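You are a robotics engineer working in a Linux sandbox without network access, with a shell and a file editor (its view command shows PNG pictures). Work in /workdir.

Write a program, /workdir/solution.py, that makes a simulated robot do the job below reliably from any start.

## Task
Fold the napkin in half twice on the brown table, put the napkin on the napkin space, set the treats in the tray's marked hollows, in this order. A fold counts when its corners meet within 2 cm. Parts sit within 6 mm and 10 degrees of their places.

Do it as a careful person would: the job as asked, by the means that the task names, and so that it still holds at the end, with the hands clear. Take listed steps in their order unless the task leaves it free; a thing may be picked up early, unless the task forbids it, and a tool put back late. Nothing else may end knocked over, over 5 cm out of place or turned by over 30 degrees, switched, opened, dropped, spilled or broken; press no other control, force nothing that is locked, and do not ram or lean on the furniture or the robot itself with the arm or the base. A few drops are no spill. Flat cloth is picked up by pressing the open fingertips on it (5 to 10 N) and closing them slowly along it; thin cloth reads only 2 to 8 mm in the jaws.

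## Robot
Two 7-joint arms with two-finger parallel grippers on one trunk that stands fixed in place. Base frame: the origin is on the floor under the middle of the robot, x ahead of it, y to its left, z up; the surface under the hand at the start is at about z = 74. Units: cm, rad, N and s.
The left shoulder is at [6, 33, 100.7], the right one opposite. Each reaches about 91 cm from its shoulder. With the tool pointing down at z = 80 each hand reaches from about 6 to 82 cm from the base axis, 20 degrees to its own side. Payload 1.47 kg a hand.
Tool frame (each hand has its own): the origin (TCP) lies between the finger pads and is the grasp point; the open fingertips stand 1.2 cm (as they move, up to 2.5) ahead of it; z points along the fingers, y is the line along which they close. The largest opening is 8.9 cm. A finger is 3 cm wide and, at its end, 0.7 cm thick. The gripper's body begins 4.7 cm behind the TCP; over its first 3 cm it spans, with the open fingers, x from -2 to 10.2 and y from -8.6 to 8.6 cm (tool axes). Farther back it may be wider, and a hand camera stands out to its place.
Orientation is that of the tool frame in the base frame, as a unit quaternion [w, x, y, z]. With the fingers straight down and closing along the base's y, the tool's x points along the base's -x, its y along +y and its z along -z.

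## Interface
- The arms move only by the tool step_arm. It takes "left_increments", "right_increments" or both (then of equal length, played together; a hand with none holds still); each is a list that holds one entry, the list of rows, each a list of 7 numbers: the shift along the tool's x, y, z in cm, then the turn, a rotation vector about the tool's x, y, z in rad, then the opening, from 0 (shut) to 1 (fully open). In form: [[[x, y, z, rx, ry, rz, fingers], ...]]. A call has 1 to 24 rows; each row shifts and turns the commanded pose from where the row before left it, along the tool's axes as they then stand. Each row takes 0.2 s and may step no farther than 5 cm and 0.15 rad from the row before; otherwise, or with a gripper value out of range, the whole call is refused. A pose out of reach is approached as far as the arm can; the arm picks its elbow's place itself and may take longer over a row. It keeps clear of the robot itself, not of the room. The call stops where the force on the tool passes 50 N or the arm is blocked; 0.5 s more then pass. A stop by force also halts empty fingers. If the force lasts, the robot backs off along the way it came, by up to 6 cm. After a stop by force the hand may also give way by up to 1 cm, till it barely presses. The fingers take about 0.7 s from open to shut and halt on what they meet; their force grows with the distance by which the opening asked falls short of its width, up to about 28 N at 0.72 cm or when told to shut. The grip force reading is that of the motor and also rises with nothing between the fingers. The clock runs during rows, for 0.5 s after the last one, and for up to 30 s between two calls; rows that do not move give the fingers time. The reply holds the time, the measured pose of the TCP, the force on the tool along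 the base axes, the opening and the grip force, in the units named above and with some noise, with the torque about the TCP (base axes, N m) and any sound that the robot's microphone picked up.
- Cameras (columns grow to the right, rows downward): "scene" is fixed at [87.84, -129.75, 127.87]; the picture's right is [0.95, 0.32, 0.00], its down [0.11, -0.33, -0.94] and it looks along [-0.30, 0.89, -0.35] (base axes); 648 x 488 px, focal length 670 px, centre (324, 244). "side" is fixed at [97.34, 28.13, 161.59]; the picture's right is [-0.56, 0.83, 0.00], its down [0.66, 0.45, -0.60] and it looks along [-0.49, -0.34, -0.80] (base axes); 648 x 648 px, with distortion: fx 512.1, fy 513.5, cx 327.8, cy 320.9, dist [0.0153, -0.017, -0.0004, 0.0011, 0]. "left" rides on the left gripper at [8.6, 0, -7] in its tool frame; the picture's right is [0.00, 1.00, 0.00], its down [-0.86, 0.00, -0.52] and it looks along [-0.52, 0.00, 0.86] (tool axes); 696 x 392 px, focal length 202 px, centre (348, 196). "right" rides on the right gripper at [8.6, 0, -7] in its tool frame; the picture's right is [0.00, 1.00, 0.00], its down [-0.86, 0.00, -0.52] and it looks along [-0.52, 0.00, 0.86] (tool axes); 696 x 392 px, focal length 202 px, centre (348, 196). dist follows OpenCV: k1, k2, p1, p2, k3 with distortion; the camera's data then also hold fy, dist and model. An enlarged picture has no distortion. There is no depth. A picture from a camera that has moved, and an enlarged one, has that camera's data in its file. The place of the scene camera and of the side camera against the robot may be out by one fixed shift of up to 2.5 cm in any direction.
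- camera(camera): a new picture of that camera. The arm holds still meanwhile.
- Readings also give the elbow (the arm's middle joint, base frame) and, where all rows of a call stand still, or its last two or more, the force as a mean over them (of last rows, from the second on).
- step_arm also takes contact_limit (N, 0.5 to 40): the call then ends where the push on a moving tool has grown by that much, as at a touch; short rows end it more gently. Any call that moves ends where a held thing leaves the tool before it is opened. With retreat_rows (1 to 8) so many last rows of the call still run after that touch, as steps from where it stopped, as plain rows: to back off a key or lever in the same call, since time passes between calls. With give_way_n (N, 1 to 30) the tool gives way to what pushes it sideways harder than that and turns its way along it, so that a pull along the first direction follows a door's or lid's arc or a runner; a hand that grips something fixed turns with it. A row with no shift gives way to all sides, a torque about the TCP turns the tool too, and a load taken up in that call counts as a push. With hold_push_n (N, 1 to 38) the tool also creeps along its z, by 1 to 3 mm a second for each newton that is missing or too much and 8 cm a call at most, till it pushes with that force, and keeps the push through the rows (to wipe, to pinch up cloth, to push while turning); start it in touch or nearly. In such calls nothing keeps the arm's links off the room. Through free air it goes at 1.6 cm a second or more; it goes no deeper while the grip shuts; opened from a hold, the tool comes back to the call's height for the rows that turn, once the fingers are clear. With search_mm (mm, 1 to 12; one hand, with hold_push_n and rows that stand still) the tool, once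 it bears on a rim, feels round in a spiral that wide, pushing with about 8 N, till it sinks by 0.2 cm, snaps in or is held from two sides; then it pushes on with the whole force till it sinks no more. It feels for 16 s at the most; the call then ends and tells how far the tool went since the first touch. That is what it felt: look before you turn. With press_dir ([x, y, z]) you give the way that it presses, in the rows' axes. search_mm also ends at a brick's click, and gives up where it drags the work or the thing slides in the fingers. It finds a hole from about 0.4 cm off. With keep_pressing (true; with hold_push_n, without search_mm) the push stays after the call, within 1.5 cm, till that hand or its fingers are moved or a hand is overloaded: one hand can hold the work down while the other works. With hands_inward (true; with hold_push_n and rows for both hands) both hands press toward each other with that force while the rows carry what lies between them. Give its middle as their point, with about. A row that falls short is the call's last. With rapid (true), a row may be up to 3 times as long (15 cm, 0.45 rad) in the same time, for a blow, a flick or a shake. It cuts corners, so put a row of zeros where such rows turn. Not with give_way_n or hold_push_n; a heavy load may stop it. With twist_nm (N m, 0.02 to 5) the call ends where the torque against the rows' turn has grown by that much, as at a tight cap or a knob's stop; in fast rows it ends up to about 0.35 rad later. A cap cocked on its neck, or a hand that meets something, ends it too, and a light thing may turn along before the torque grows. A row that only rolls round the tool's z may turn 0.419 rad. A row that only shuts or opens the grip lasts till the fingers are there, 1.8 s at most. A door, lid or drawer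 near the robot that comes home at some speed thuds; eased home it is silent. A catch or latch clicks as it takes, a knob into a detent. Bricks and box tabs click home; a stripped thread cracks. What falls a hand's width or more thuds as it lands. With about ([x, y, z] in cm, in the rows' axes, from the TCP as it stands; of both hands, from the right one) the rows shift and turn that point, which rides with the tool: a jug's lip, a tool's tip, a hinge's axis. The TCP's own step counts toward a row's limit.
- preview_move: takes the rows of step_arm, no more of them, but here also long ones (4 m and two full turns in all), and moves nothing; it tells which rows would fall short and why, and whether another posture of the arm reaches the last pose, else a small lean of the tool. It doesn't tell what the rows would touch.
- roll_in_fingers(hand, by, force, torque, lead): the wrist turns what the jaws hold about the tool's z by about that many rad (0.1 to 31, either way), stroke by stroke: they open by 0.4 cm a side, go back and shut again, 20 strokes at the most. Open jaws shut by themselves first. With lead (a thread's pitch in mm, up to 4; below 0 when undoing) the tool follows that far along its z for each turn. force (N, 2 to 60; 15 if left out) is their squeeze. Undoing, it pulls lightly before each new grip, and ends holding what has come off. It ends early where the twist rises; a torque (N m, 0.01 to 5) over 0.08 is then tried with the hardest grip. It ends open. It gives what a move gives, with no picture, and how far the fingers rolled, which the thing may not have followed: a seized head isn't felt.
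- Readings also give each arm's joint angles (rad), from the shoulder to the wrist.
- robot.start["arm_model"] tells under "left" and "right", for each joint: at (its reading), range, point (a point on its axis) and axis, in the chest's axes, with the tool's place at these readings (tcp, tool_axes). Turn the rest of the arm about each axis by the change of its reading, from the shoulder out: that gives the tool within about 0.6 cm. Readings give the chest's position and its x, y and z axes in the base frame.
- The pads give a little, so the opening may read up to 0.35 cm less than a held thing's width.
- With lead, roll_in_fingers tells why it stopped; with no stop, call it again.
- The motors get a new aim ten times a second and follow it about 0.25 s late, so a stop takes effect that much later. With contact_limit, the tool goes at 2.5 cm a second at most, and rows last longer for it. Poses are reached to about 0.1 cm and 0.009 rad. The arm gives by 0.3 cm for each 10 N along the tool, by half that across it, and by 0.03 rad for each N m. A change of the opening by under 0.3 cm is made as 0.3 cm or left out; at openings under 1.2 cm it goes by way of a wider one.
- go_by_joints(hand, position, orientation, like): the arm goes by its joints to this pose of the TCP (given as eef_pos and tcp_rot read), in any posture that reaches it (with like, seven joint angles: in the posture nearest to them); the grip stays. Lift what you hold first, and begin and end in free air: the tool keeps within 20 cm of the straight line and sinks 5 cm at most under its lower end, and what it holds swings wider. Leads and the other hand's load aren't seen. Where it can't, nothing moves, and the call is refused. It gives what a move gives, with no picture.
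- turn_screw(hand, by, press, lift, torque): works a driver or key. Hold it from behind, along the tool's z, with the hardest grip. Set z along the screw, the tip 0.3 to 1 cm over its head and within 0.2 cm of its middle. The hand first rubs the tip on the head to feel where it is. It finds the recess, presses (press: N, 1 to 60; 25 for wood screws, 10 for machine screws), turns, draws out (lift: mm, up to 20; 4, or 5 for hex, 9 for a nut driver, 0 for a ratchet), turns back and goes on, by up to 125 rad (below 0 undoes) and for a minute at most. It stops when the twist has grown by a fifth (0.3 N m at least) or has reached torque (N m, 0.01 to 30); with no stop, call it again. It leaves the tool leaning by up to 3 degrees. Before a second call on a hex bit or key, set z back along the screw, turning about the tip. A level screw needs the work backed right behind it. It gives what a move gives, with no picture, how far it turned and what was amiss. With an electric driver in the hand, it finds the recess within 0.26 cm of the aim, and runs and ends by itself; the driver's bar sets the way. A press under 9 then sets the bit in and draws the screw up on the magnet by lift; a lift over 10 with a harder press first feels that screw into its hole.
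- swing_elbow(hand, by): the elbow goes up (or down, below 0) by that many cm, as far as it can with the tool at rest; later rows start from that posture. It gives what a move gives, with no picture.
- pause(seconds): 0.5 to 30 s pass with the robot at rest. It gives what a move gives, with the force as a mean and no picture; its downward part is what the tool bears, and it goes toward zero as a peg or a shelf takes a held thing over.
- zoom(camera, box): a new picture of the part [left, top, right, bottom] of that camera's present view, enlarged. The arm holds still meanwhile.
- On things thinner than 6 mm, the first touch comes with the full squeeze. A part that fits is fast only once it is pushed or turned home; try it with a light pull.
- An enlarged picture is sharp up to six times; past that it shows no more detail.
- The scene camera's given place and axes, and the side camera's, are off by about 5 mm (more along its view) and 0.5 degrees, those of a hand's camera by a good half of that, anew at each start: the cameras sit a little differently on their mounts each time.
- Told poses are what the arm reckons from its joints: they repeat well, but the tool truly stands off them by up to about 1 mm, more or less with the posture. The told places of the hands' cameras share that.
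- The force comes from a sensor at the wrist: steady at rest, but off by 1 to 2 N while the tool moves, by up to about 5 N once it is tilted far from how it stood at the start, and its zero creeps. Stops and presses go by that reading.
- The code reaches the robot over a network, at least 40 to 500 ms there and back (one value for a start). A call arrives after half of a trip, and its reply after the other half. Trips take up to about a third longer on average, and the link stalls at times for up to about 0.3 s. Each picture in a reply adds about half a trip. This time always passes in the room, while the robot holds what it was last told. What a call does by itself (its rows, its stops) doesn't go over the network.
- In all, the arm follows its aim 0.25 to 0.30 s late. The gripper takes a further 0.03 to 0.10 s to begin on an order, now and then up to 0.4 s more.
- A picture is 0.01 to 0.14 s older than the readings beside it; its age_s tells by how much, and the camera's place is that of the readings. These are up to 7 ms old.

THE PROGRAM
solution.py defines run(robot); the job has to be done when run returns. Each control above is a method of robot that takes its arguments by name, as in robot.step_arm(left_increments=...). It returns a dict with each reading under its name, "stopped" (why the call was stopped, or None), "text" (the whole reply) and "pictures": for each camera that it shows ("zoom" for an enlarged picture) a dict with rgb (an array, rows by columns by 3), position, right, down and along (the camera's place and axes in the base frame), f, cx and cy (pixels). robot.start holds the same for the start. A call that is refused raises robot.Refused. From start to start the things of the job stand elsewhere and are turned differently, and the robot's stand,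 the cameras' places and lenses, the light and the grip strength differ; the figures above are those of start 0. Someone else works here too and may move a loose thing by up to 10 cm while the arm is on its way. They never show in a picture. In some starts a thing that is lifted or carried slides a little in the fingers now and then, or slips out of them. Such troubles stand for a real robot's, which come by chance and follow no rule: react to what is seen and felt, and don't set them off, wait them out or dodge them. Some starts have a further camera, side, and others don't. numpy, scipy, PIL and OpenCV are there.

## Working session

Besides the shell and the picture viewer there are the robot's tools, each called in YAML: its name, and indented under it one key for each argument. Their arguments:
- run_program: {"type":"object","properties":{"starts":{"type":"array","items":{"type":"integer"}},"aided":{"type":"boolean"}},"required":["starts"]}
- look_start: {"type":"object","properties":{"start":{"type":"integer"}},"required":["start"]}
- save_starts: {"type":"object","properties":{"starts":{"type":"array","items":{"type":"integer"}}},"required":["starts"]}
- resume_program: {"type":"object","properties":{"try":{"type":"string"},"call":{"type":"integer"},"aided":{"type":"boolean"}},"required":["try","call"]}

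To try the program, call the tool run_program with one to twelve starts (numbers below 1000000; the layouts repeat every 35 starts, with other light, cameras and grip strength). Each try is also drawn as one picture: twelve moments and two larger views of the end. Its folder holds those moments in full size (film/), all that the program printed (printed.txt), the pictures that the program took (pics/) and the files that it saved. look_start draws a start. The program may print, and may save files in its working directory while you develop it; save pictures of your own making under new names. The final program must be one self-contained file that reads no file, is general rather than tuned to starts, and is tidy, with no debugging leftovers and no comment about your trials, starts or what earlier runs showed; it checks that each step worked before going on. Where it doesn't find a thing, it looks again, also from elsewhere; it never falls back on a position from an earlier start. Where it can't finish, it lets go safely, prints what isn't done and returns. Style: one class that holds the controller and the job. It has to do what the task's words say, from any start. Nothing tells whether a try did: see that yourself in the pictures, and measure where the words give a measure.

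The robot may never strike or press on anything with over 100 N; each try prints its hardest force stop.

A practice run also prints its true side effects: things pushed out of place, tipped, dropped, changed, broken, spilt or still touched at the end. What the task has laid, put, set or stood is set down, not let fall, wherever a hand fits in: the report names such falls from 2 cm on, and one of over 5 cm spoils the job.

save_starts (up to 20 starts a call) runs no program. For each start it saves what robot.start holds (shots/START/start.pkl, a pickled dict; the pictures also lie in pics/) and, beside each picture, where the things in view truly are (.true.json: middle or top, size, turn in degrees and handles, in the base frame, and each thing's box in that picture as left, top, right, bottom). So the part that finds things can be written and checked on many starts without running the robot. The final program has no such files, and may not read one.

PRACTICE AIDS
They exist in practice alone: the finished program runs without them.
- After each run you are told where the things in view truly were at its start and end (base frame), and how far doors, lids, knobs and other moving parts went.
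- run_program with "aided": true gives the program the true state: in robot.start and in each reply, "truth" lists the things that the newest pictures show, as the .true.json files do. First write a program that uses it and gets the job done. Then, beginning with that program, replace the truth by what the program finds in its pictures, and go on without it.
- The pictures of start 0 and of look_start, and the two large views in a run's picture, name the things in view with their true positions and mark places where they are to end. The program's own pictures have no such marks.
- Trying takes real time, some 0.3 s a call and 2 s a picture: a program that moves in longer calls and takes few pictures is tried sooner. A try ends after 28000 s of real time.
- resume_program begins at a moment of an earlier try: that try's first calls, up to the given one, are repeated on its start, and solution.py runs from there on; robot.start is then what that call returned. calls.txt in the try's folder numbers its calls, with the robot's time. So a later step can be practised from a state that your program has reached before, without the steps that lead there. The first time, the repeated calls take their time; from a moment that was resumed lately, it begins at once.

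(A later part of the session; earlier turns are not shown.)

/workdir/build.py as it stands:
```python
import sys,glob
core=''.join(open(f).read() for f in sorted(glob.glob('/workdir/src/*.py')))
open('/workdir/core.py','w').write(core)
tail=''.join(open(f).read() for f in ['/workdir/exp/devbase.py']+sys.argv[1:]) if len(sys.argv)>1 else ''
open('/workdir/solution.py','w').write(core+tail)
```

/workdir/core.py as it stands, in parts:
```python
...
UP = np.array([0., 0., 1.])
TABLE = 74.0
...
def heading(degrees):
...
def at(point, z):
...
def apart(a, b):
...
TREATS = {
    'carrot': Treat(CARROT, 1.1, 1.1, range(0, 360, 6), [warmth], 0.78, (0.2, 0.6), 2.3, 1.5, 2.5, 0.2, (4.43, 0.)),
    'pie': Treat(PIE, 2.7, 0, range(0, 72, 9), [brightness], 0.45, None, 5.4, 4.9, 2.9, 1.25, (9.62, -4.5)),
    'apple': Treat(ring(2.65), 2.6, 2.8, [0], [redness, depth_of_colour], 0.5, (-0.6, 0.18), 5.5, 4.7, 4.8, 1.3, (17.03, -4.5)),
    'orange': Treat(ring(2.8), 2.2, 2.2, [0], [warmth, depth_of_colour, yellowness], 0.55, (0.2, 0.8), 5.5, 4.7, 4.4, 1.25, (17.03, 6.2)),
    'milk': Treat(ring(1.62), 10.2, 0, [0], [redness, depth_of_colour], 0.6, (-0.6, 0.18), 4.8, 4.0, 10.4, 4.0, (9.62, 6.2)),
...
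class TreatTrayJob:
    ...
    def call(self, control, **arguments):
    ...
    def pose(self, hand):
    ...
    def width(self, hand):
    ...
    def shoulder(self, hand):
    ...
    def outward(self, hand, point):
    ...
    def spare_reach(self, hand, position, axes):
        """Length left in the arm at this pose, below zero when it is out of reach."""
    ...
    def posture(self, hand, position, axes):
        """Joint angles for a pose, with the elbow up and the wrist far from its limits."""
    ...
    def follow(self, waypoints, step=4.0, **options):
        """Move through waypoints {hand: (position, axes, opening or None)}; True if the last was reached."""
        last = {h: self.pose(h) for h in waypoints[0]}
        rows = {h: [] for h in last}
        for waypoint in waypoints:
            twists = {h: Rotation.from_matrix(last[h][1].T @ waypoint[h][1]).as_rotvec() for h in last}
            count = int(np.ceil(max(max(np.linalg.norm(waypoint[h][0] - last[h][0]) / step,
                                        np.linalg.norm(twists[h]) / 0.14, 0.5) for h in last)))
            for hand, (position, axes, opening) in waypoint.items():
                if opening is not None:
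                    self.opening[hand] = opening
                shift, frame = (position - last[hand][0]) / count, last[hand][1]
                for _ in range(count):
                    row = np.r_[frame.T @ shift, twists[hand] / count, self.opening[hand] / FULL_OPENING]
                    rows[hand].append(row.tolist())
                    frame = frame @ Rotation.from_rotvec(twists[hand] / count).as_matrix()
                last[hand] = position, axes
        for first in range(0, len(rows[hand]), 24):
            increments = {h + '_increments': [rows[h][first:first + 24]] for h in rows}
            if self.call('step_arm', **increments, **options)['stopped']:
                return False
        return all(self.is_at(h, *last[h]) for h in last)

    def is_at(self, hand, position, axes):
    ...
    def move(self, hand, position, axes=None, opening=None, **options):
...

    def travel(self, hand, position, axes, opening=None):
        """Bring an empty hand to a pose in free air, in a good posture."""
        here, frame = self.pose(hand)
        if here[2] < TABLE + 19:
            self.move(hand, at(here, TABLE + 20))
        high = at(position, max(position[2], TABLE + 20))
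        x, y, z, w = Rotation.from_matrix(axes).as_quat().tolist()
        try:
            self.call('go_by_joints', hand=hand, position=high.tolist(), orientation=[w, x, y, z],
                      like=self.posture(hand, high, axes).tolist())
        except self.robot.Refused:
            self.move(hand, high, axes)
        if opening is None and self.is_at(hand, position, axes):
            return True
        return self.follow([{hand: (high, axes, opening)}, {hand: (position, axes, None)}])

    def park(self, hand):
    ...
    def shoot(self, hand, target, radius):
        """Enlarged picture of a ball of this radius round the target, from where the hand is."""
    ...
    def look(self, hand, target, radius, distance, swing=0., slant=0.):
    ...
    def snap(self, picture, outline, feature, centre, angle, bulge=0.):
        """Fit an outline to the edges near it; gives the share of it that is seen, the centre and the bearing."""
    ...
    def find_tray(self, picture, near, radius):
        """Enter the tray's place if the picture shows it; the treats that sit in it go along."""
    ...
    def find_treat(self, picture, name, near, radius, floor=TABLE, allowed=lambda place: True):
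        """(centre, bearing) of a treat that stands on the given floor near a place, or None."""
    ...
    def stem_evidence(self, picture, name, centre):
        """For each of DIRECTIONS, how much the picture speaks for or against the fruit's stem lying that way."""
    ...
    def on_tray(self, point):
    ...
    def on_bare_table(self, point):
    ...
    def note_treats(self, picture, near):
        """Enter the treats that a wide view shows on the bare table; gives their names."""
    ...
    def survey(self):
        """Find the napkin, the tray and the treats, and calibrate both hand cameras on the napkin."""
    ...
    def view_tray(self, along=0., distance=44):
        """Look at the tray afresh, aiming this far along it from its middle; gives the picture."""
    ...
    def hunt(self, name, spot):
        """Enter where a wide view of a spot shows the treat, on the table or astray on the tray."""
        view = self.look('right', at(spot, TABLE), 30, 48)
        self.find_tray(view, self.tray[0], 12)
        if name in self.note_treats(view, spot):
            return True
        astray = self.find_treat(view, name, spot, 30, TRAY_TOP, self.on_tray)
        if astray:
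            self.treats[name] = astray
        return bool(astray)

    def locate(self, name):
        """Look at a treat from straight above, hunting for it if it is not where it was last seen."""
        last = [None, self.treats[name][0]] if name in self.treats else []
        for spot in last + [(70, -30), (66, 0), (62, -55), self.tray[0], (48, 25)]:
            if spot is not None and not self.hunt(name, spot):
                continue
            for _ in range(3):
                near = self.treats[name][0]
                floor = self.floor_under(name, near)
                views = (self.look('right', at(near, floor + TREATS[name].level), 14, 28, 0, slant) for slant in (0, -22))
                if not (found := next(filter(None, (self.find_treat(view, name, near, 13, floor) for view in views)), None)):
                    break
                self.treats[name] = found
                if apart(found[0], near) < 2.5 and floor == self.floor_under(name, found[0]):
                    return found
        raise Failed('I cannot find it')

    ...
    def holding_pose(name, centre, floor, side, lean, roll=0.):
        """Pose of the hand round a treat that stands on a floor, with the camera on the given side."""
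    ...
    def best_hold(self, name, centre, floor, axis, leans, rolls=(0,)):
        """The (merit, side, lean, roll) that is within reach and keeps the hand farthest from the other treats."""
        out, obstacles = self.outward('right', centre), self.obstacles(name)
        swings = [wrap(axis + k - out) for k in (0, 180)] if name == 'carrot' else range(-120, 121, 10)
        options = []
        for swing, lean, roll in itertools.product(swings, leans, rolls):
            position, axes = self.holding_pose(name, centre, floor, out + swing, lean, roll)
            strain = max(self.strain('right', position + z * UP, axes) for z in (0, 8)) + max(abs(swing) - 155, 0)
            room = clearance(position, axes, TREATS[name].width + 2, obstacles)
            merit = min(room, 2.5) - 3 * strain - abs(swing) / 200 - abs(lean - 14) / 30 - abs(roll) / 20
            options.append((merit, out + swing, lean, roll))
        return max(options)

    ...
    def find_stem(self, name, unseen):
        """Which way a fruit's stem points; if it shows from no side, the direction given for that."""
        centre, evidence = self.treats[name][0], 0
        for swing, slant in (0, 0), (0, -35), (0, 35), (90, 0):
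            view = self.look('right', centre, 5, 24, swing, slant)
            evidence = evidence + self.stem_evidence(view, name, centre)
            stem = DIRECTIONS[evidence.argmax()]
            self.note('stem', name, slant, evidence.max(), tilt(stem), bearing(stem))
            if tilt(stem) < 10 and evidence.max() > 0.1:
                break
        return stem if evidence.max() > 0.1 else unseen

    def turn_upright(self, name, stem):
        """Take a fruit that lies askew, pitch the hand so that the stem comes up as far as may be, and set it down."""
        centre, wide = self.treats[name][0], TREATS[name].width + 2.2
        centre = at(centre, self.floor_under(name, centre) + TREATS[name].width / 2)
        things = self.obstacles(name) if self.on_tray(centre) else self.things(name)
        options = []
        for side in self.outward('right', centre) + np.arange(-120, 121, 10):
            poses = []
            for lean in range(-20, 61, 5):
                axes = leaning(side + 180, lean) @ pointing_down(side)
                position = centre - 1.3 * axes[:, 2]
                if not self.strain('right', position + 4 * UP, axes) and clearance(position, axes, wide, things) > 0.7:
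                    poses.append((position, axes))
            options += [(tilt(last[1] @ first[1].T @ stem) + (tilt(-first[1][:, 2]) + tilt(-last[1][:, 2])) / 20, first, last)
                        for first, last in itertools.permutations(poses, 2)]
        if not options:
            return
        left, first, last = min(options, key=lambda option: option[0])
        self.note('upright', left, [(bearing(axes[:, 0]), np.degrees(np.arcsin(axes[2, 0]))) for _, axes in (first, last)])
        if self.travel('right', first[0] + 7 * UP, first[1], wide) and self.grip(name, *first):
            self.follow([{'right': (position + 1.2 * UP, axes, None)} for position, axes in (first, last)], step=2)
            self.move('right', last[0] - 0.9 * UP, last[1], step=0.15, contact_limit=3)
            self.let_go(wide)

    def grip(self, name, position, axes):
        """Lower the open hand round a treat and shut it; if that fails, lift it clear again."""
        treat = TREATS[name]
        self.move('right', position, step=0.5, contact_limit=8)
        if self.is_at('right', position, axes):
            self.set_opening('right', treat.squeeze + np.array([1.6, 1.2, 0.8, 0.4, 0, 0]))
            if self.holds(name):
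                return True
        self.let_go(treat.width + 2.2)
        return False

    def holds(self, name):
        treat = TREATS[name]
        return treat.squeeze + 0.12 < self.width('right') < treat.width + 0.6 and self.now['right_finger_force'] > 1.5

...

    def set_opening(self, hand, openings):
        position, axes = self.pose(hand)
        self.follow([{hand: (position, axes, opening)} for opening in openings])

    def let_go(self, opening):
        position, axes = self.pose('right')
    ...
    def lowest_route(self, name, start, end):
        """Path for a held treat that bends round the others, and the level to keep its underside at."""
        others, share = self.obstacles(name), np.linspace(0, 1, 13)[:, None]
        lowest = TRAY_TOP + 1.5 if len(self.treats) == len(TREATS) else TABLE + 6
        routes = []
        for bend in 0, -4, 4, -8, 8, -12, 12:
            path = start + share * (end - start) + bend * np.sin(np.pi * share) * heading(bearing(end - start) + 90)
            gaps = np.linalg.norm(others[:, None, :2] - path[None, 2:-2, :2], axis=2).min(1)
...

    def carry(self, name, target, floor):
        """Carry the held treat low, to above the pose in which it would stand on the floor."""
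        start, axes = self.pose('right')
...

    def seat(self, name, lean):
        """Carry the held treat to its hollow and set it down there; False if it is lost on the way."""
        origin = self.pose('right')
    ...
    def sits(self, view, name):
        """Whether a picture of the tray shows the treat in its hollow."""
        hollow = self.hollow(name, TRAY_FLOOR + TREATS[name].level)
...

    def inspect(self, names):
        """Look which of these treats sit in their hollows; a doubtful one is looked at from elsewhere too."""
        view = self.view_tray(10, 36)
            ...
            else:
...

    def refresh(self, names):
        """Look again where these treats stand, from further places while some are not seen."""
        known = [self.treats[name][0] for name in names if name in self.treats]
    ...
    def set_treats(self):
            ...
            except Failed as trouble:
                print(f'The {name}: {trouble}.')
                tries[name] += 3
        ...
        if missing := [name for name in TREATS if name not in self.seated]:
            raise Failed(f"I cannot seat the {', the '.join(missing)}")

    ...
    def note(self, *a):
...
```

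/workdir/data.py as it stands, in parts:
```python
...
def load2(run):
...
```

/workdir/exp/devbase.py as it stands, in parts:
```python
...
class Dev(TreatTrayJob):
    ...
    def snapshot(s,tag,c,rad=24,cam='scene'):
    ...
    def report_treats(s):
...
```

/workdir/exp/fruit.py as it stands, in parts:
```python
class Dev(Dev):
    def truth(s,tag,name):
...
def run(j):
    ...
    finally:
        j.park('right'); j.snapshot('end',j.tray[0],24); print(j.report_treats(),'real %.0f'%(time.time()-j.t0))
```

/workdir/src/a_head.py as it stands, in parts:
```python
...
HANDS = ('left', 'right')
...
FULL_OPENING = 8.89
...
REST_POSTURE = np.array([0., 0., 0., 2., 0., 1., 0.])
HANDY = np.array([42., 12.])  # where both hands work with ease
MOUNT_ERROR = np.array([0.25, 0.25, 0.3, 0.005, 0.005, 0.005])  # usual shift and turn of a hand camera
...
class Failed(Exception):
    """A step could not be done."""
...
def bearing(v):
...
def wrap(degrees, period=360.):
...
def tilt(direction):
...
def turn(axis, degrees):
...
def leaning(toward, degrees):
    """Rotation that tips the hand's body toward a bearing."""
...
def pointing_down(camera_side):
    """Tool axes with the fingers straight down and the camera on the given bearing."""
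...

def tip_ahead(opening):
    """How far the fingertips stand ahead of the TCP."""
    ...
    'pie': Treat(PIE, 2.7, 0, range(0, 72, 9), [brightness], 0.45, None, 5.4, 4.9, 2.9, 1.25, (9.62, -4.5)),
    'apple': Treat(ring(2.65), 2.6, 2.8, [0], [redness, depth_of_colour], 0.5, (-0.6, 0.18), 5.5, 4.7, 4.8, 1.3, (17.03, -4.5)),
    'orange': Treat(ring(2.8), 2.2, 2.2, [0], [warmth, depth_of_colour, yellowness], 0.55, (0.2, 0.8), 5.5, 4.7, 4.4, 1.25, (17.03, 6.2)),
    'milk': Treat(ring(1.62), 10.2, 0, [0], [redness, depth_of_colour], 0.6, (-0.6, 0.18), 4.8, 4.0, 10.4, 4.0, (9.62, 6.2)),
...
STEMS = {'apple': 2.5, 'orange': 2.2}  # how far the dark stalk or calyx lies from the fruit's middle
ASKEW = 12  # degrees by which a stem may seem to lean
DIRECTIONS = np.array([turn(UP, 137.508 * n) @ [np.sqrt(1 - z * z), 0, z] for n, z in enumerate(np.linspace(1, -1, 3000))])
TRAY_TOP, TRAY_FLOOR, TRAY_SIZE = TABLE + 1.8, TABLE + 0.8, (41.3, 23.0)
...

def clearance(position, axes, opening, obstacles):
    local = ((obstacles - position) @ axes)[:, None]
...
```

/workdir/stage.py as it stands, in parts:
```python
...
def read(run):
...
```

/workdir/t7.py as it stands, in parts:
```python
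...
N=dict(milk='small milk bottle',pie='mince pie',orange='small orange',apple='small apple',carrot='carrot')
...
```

```bash
cd /workdir
python - <<'EOF'
p='src/b_motion.py'; s=open(p).read()
s=s.replace('''    def travel(self, hand, position, axes, opening=None):
        """Bring an empty hand to a pose in free air, in a good posture."""
        here, frame = self.pose(hand)
        if here[2] < TABLE + 19:
            self.move(hand, at(here, TABLE + 20))
        high = at(position, max(position[2], TABLE + 20))
''','''    def aloft(self, hand, position, axes):
        """A place above all things on the table, over this one or as near to that as the arm reaches."""
        high = at(position, max(position[2], TABLE + 20))
        return high - 1.2 * max(0, 1 - self.spare_reach(hand, high, axes)) * heading(self.outward(hand, high))

    def travel(self, hand, position, axes, opening=None):
        """Bring an empty hand to a pose in free air, in a good posture."""
        if self.pose(hand)[0][2] < TABLE + 19:
            self.move(hand, self.aloft(hand, *self.pose(hand)))
        high = self.aloft(hand, position, axes)
''')
open(p,'w').write(s)
EOF
python build.py; python - <<'EOF'
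import data,core,numpy as np
from core import *
j=data.load2('runs/045_start913')[0]
for name in TREATS:
    out=[]
    for lean in 26,32,40,48,56:
        for d in np.arange(70,95,.25):
            p,a=j.holding_pose(name,j.shoulder('right')*[1,1,0]+[d,0,0],TABLE,0,lean)
            if min(j.spare_reach('right',p+z*UP,a) for z in (0,8))<1: break
        out.append(float(d))
    print(name,out)
import json
from tools_truth import truth
from t7 import N
print([round(max(apart(truth(l)[n]['centre'],(6,-33)) for n in N.values() if n in truth(l)),1) for l in range(20)])
EOF
```

```text
carrot [82.5, 84.5, 86.5, 88.0, 89.0]
pie [82.0, 84.0, 86.0, 87.5, 88.0]
apple [82.25, 84.0, 86.25, 87.5, 88.25]
orange [82.25, 84.25, 86.5, 88.0, 88.75]
milk [82.0, 84.0, 86.25, 88.0, 88.75]
[np.float64(74.5), np.float64(79.5), np.float64(65.6), np.float64(77.9), np.float64(68.5), np.float64(79.8), np.float64(73.2), np.float64(77.7), np.float64(79.5), np.float64(67.9), np.float64(76.8), np.float64(76.5), np.float64(80.9), np.float64(70.0), np.float64(67.4), np.float64(64.6), np.float64(74.3), np.float64(75.6), np.float64(67.2), np.float64(70.9)]
```

```bash
cd /workdir && cat > src/h_treats.py <<'EOF'
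    # ------------------------------------------------------ finding a treat

    def refresh(self, names):
        """Look again where these treats stand, from further places while some are not seen."""
        known = [self.treats[name][0] for name in names if name in self.treats]
        unseen = {name for name in names if name not in self.treats or not self.on_tray(self.treats[name][0])}
        for spot in [np.mean(known, axis=0) if known else (68, -22), (70, -38), (68, -6)]:
            if unseen:
                unseen -= self.note_treats(self.look('right', at(spot, TABLE), 30, 46), spot)

    def hunt(self, name, spot):
        """Enter where a wide view of a spot shows the treat, on the table or astray on the tray."""
        view = self.look('right', at(spot, TABLE), 30, 48)
        self.find_tray(view, self.tray[0], 12)
        if name in self.note_treats(view, spot):
            return True
        astray = self.find_treat(view, name, spot, 30, TRAY_TOP, self.on_tray)
        if astray:
            self.treats[name] = astray
        return bool(astray)

    def locate(self, name):
        """Look at a treat from straight above, hunting for it if it is not where it was last seen."""
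        last = [None, self.treats[name][0]] if name in self.treats else []
        for spot in last + [(70, -30), (66, 0), (62, -55), self.tray[0], (48, 25)]:
            if spot is not None and not self.hunt(name, spot):
                continue
            for _ in range(3):
                near = self.treats[name][0]
                floor = self.floor_under(name, near)
                views = (self.look('right', at(near, floor + TREATS[name].level), 14, 28, 0, slant) for slant in (0, -22))
                if not (found := next(filter(None, (self.find_treat(view, name, near, 13, floor) for view in views)), None)):
                    break
                self.treats[name] = found
                if apart(found[0], near) < 2.5 and floor == self.floor_under(name, found[0]):
                    return found[0]
        raise Failed('I cannot find it')

    def floor_under(self, name, point):
        if not self.on_tray(point):
            return TABLE
        in_space = (point - self.tray[0]) @ heading(self.tray[1]) < 1.3
        return TRAY_FLOOR + 0.5 if in_space or apart(point, self.hollow(name, 0)) < 1.3 else TRAY_TOP

    def find_stem(self, name, unseen):
        """Which way a fruit's stem points; if it shows from no side, the direction given for that."""
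        centre, evidence = self.treats[name][0], 0
        for swing, slant in (0, 0), (0, -35), (0, 35), (90, 0):
            view = self.look('right', centre, 5, 24, swing, slant)
            evidence = evidence + self.stem_evidence(view, name, centre)
            stem = DIRECTIONS[evidence.argmax()]
            self.note('stem', name, slant, evidence.max(), tilt(stem), bearing(stem))
            if tilt(stem) < ASKEW and evidence.max() > 0.1:
                break
        return stem if evidence.max() > 0.1 else unseen

    def sits(self, view, name):
        """Whether a picture of the tray shows the treat in its hollow."""
        hollow = self.hollow(name, TRAY_FLOOR + TREATS[name].level)
        found = self.find_treat(view, name, hollow, 3, TRAY_FLOOR)
        self.note('sits', name, found and (found[0] - hollow, wrap(found[1] - self.tray[1] - 90, 180)))
        return bool(found) and apart(found[0], hollow) < (0.38 if name == 'carrot' else 0.48)

    def inspect(self, names):
        """Look which of these treats sit in their hollows; a doubtful one is looked at from elsewhere too."""
        view = self.view_tray(10, 36)
        self.seated |= set(names)
        for name in [name for name in names if not self.sits(view, name)]:
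            for swing, slant in (30, 0), (0, -22):
                view = self.look('right', self.hollow(name, TRAY_FLOOR + TREATS[name].level), 20, 34, swing, slant)
                self.find_tray(view, self.tray[0], 12)
                if self.sits(view, name):
                    break
            else:
                self.seated.remove(name)

    # ----------------------------------------------------- handling a treat

    def best_hold(self, hand, name, centre, floor, axis, leans, rolls=(0,)):
        """The (merit, side, lean, roll) that is within reach and keeps the hand farthest from the other treats."""
        out, obstacles = self.outward(hand, centre), self.obstacles(name)
        swings = [wrap(axis + k - out) for k in (0, 180)] if name == 'carrot' else range(-120, 121, 10)
        options = []
        for swing, lean, roll in itertools.product(swings, leans, rolls):
            position, axes = holding(name, centre, floor, out + swing, lean, roll)
            strain = max(self.strain(hand, position + z * UP, axes) for z in (0, 8)) + max(abs(swing) - 155, 0)
            room = clearance(position, axes, TREATS[name].width + 2, obstacles)
            merit = min(room, 2.5) - 3 * strain - abs(swing) / 200 - abs(lean - 14) / 30 - abs(roll) / 20
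            options.append((merit, out + swing, lean, roll))
        return max(options)

    def plan_pick(self, hand, name):
        centre, angle = self.treats[name]
        leans = range(2, 33 if apart(centre, self.shoulder(hand)) < EASY_REACH else 57, 6)
        rolls = range(-24, 25, 8) if name == 'carrot' else (0,)
        return self.best_hold(hand, name, centre, self.floor_under(name, centre), angle, leans, rolls)

    def holds(self, hand, name):
        treat = TREATS[name]
        return treat.squeeze + 0.12 < self.width(hand) < treat.width + 0.6 and self.now[hand + '_finger_force'] > 1.5

    def grip(self, hand, name, position, axes):
        """Lower the open hand round a treat and shut it; if that fails, lift it clear again."""
        treat = TREATS[name]
        self.move(hand, position, step=0.5, contact_limit=8)
        if self.is_at(hand, position, axes):
            self.set_opening(hand, [*np.arange(treat.squeeze, treat.width + 1.15, 0.4)[::-1], treat.squeeze])
            if self.holds(hand, name):
                return True
        self.let_go(hand, treat.width + 2.2)
        return False

    def let_go(self, hand, opening):
        position, axes = self.pose(hand)
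        self.set_opening(hand, [*np.linspace(self.width(hand), opening, 5)[1:], opening])
        self.follow([{hand: (position + z * UP, axes, None)} for z in (1, 3, 11)], step=3)

    def pick(self, hand, name, wary):
        """Take a treat, if wary only after a last look that it is still there; True if it is held."""
        treat, (centre, angle) = TREATS[name], self.treats[name]
        position, axes = holding(name, centre, self.floor_under(name, centre), *self.plan_pick(hand, name)[1:])
        if not self.travel(hand, position + (treat.height - treat.grip + 3) * UP, axes, treat.width + 2.2):
            return False
        view = self.shoot(hand, centre, 8)
        fits = [self.snap(view, treat.outline, feature, centre, angle, treat.bulge) for feature in treat.features]
        self.note('again', name, [(share, again - centre) for share, again, _ in fits])
        if wary and not any(share > 0.5 and apart(again, centre) < 0.7 for share, again, _ in fits):
            return False
        return self.grip(hand, name, position, axes)

    def lowest_route(self, hand, name, start, end):
        """Path for a held treat that bends round the others, and the level to keep its underside at."""
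        others, share = self.obstacles(name), np.linspace(0, 1, 13)[:, None]
        lowest = TRAY_TOP + 1.5 if len(self.treats) == len(TREATS) else TABLE + 6
        routes = []
        for bend in 0, -4, 4, -8, 8, -12, 12:
            path = start + share * (end - start) + bend * np.sin(np.pi * share) * heading(bearing(end - start) + 90)
            gaps = np.linalg.norm(others[:, None, :2] - path[None, 2:-2, :2], axis=2).min(1)
            level = max(lowest, others[gaps < (8.5 if name == 'carrot' else 6.5), 2].max(initial=0) + 1.2,
                        others[gaps < 12, 2].max(initial=0) - 4)
            far = max(apart(point, self.shoulder(hand)) - apart(start, self.shoulder(hand)) for point in path)
            if bend == 0 or (far < 2 and path[:, 0].min() > end[0] - 2):
                routes.append((level + 0.1 * abs(bend), level, path))
        return min(routes, key=lambda route: route[0])[1:]

    def carry(self, hand, name, target, floor):
        """Carry the held treat low, to above the pose in which it would stand on the floor."""
        start, axes = self.pose(hand)
        level, path = self.lowest_route(hand, name, start, target[0])
        height = level + target[0][2] - floor
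        swings = [wrap(bearing(a[:, 0]) - self.outward(hand, p)) for p, a in ((start, axes), target)]
        route = [(start + 0.7 * UP, axes), (at(start, height), axes)] if start[2] < height - 0.7 else []
        for share, point in zip(np.linspace(0, 1, 13)[2::2], path[2::2]):
            side = self.outward(hand, point) + np.interp(share, (0, 1), swings)
            route.append((at(point, height), leaning(side + 180, lean_of(axes)) @ pointing_down(side)))
        self.follow([{hand: (*pose, None)} for pose in route], step=2.5)

    def put_down(self, hand, name, position, axes):
        """Set the held treat down with the hand in this pose."""
        self.carry(hand, name, (position, axes), self.floor_under(name, position))
        self.move(hand, position - 0.3 * UP, axes, step=0.3, contact_limit=4)
        self.let_go(hand, TREATS[name].width + 1.8)

    def fetch(self, name, wary):
        """Move a treat to a free place nearer to the right arm, with the hand that reaches it best."""
        (centre, angle), things = self.treats[name], self.things(name)
        hand = min(HANDS, key=lambda one: apart(centre, self.shoulder(one)))
        self.park(HANDS[hand == 'left'])
        if self.pick(hand, name, wary):
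            position, axes = self.pose(hand)

            def cost(shift):
                room = min(apart(thing, centre + shift) for thing in things) * self.on_bare_table(centre + shift)
                crowding = max(0, 3 + np.linalg.norm(TREATS[name].outline[:, :2], axis=1).max() - room)
                return apart(centre + shift, self.shoulder('right')) + 5 * (crowding + self.strain(hand, position + shift, axes))

            shift = min((length * heading(way) for length in (5, 9, 13) for way in range(0, 360, 15)), key=cost)
            self.note('fetch', hand, centre, shift, lean_of(axes))
            self.put_down(hand, name, position + shift, axes)
            self.treats[name] = centre + shift, angle
        self.park('left')

    def turn_upright(self, name, stem):
        """Take a fruit that lies askew, pitch the hand so that the stem comes up as far as may be, and set it down."""
        centre, wide = self.treats[name][0], TREATS[name].width + 2.2
        centre = at(centre, self.floor_under(name, centre) + TREATS[name].width / 2)
        things = self.obstacles(name) if self.on_tray(centre) else self.things(name)
        options = []
        for side in self.outward('right', centre) + np.arange(-120, 121, 10):
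            poses = []
            for lean in range(-20, 61, 5):
                axes = leaning(side + 180, lean) @ pointing_down(side)
                position = centre - 1.3 * axes[:, 2]
                if not self.strain('right', position + 7 * UP, axes) and clearance(position, axes, wide, things) > 0.7:
                    poses.append((position, axes))
            for first, last in itertools.permutations(poses, 2):
                awkward = abs(lean_of(first[1])) + abs(lean_of(last[1]))
                options.append((tilt(last[1] @ first[1].T @ stem) + awkward / 20, first, last))
        left, first, last = min(options, key=lambda option: option[0], default=(180, None, None))
        self.note('upright', left, first and [(bearing(axes[:, 0]), lean_of(axes)) for _, axes in (first, last)])
        if left > max(tilt(stem) - 40, 20) and not self.on_tray(centre) and apart(centre, self.shoulder('right')) > 66:
            self.fetch(name, wary=False)
        elif first and self.travel('right', first[0] + 7 * UP, first[1], wide) and self.grip('right', name, *first):
            self.follow([{'right': (position + 1.2 * UP, axes, None)} for position, axes in (first, last)], step=2)
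            self.move('right', last[0] - 0.9 * UP, last[1], step=0.15, contact_limit=3)
            self.let_go('right', wide)

    def seat(self, name):
        """Carry the held treat to its hollow and set it down there; False if it is lost on the way."""
        origin = self.pose('right')
        floor, lean = TRAY_TOP if name == 'carrot' else TRAY_FLOOR, lean_of(origin[1])
        for _ in range(5):
            hollow = self.hollow(name, 0)
            side = self.best_hold('right', name, hollow, floor, self.tray[1] + 90, (lean,))[1]
            self.carry('right', name, holding(name, hollow, floor, side, lean), floor)
            for rise in 0, 7, 14:
                if rise:
                    self.move('right', self.pose('right')[0] + 7 * UP)
                if not self.holds('right', name):
                    self.treats[name] = at(self.pose('right')[0], TABLE + TREATS[name].level), 0.
                    return False
                if self.find_tray(self.shoot('right', at(hollow, TRAY_TOP), 18 + rise), self.tray[0], 12):
                    break
            if apart(hollow, self.hollow(name, 0)) < 1:
                break
        if name == 'carrot':
            side += wrap(self.tray[1] + 90 - side, 180)
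        position, axes = holding(name, self.hollow(name, 0), floor, side, lean)
        self.follow([{'right': (at(position, z), axes, None)} for z in (self.pose('right')[0][2], position[2] + 2.4)], step=2)
        self.move('right', position - 0.3 * UP, axes, step=0.15, contact_limit=4)
        high = self.pose('right')[0][2] - position[2]
        self.note('down', name, high, self.width('right'))
        if high > 1.6 and not self.now['stopped'] and self.holds('right', name):
            self.put_down('right', name, *origin)
            return False
        if 0.75 < high < 1.6 and name in ('pie', 'milk') and self.holds('right', name):
            still = [[[0, 0, 0, 0, 0, 0, self.opening['right'] / FULL_OPENING]] * 3]
            self.call('step_arm', right_increments=still, hold_push_n=5, search_mm=5, press_dir=(-axes[2]).tolist())
            self.note('search', self.pose('right')[0] - position)
        self.treats[name] = self.hollow(name, TRAY_FLOOR + TREATS[name].level), self.tray[1] + 90
        self.let_go('right', TREATS[name].width + 1.8)
        return True

    def set_treat(self, name, attempt):
        """One try at a treat: it is fetched if it lies far off, turned up if askew, and else taken to its hollow."""
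        wary, mind_stem = attempt % 3 < 2, name in STEMS and attempt < 8
        if apart(self.locate(name), self.shoulder('right')) > EASY_REACH:
            self.fetch(name, wary)
        elif mind_stem and tilt(stem := self.find_stem(name, heading(0) if attempt else UP)) > ASKEW:
            self.turn_upright(name, stem)
        elif self.pick('right', name, wary) and self.seat(name):
            self.inspect([name, *self.seated])
            if mind_stem and name in self.seated and tilt(self.find_stem(name, UP)) > ASKEW:
                self.seated.remove(name)

    def set_treats(self):
        tries = dict.fromkeys(TREATS, 0)

        def ease(name):
            return min(self.plan_pick('right', name)[0], 0.8) - tries[name] / 2 if name in self.treats else 0

        while waiting := [name for name in TREATS if name not in self.seated and tries[name] < 11]:
            self.refresh(waiting)
            name = max(waiting, key=ease)
            try:
                self.set_treat(name, tries[name])
            except Failed as trouble:
                print(f'The {name}: {trouble}.')
                tries[name] += 3
            tries[name] += 1
        if missing := [name for name in TREATS if name not in self.seated]:
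            raise Failed(f"I cannot seat the {', the '.join(missing)}")

EOF
python - <<'EOF'
p='/workdir/src/a_head.py'; s=open(p).read()
s=s.replace('''def tip_ahead(opening):''','''def lean_of(axes):
    """Degrees by which a hand's body leans away from its camera's side."""
    return np.degrees(np.arcsin(axes[2, 0]))


def tip_ahead(opening):''')
s=s.replace('''def clearance(position''','''def holding(name, centre, floor, side, lean, roll=0.):
    """Pose of the hand round a treat that stands on a floor, with the camera on the given side."""
    treat = TREATS[name]
    axes = turn(heading(side), roll) @ leaning(side + 180, lean) @ pointing_down(side)
    lowest = np.abs(axes[2]) @ [1.3, treat.width / 2 + 0.5, tip_ahead(treat.width)]
    contact = at(centre, floor + min(treat.level, treat.grip + 1.5))
    return contact + axes[:, 2] * (floor + treat.grip + lowest - contact[2]) / axes[2, 2], axes


def clearance(position''')
s=s.replace("HANDY = np","EASY_REACH = 83  # from a shoulder along the table\nHANDY = np")
s=s.replace("(-0.6, 0.18), 5.5, 4.7, 4.8,","(-0.6, 0.18), 5.5, 4.0, 4.8,").replace("(0.2, 0.8), 5.5, 4.7, 4.4,","(0.2, 0.8), 5.5, 3.8, 4.4,")
open(p,'w').write(s)
p='/workdir/src/b_motion.py'; s=open(p).read()
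s=s.replace('''    def aloft(''','''    def set_opening(self, hand, openings):
        position, axes = self.pose(hand)
        self.follow([{hand: (position, axes, opening)} for opening in openings])

    def aloft(''')
open(p,'w').write(s)
p='/workdir/src/i_job.py'; s=open(p).read()
open(p,'w').write(s.lstrip('\n'))
EOF
python build.py && python -m pyflakes core.py; head -3 src/i_job.py
```

```text
    # ------------------------------------------------------------------- job
    def withdraw(self, hand):
python3.13: No module named pyflakes
```

```bash
cd /workdir && python - <<'EOF'
p='/workdir/src/a_head.py'; s=open(p).read()
s=s.replace("return np.degrees(np.arcsin(axes[2, 0]))","return np.degrees(np.arctan2(axes[2, 0], -axes[2, 2]))")
open(p,'w').write(s)
p='/workdir/src/h_treats.py'; s=open(p).read()
old=s[s.index("    def fetch(self"):s.index("    def turn_upright")]
new='''    def nearer(self, hand, name):
        """The shift that takes the held treat to a free place as near to the right arm as may be."""
        treat, centre, (position, axes) = TREATS[name], self.treats[name][0], self.pose(hand)
        things, needed = self.things(name), 3 + np.abs(treat.outline[:, :2]).max()

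        def cost(shift):
            room = min(apart(thing, centre + shift) for thing in things) * self.on_bare_table(centre + shift)
            crowding = max(0, needed - room, 1.5 - clearance(position + shift, axes, treat.width + 2, things))
            return apart(centre + shift, self.shoulder('right')) + 5 * (crowding + self.strain(hand, position + shift, axes))

        return min((length * heading(way) for length in (5, 9, 13) for way in range(0, 360, 15)), key=cost)

    def fetch(self, name, wary):
        """Bring a treat nearer, with the hand that reaches it best."""
        centre, angle = self.treats[name]
        hand = min(HANDS, key=lambda one: apart(centre, self.shoulder(one)))
        if hand == 'left':
            self.park('right')
        if self.pick(hand, name, wary):
            (position, axes), shift = self.pose(hand), self.nearer(hand, name)
            self.note('fetch', hand, centre, shift, lean_of(axes))
            self.put_down(hand, name, position + shift, axes)
            self.treats[name] = centre + shift, angle
        if hand == 'left':
            self.park('left')

'''
s=s.replace(old,new); open(p,'w').write(s)
EOF
cat > exp/far.py <<'EOF'
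class Dev(Dev):
    def truth(s,tag,name):
        s.snapshot(tag,s.treats[name][0],9); t=s.T[name]; s.note('TRUE',tag,name,t['centre'],'tilt',t.get('tilt'),'dist',apart(t['centre'],s.shoulder('right')))
    def turn_upright(s,name,stem):
        super().turn_upright(name,stem); s.truth('turned',name)
    def fetch(s,name,wary):
        super().fetch(name,wary); s.truth('fetched',name)
    def away(s,hand,name,dist):
        c,a=s.treats[name]; s.locate(name); c,a=s.treats[name]
        if hand=='left': s.park('right')
        sh=heading(s.outward('right',c)); shift=sh*(dist-apart(c,s.shoulder('right')))
        if min(apart(c+shift,t) for t in s.things(name))<7: return
        plan=s.plan_pick
        if hand=='right': s.plan_pick=lambda h,n:s.best_hold(h,n,c,TABLE,a,(50,))
        ok=s.pick(hand,name,True); s.plan_pick=plan
        if ok:
            p,R=s.pose(hand); s.put_down(hand,name,p+shift,R); s.treats[name]=c+shift,a
        s.park(hand); s.truth('away',name)
@guarded
def run(j):
    j.survey(); k=j.start_no%3; rng=np.random.default_rng(j.start_no)
    far=lambda n:apart(j.treats[n][0],j.shoulder('right'))
    if k==0: j.away('left',max(j.treats,key=lambda n:j.treats[n][0][1]+rng.normal()*6),86)
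    if k==1: j.away('right',max([n for n in j.treats if j.treats[n][0][1]<-8],key=far),85)
    if k==2:
        for name in STEMS:
            if far(name)>62:
                j.locate(name); TreatTrayJob.turn_upright(j,name,heading(j.outward('right',j.treats[name][0])+rng.choice([90,-90,0,180]))); j.truth('tilted',name)
            else:
                j.away('right',name,73); 
    j.note('GO')
    try: j.set_treats()
    finally:
        j.park('right'); j.snapshot('end',j.tray[0],24); print(j.report_treats(),'real %.0f'%(time.time()-j.t0))
EOF
python build.py exp/far.py
```

```text
(no output)
```

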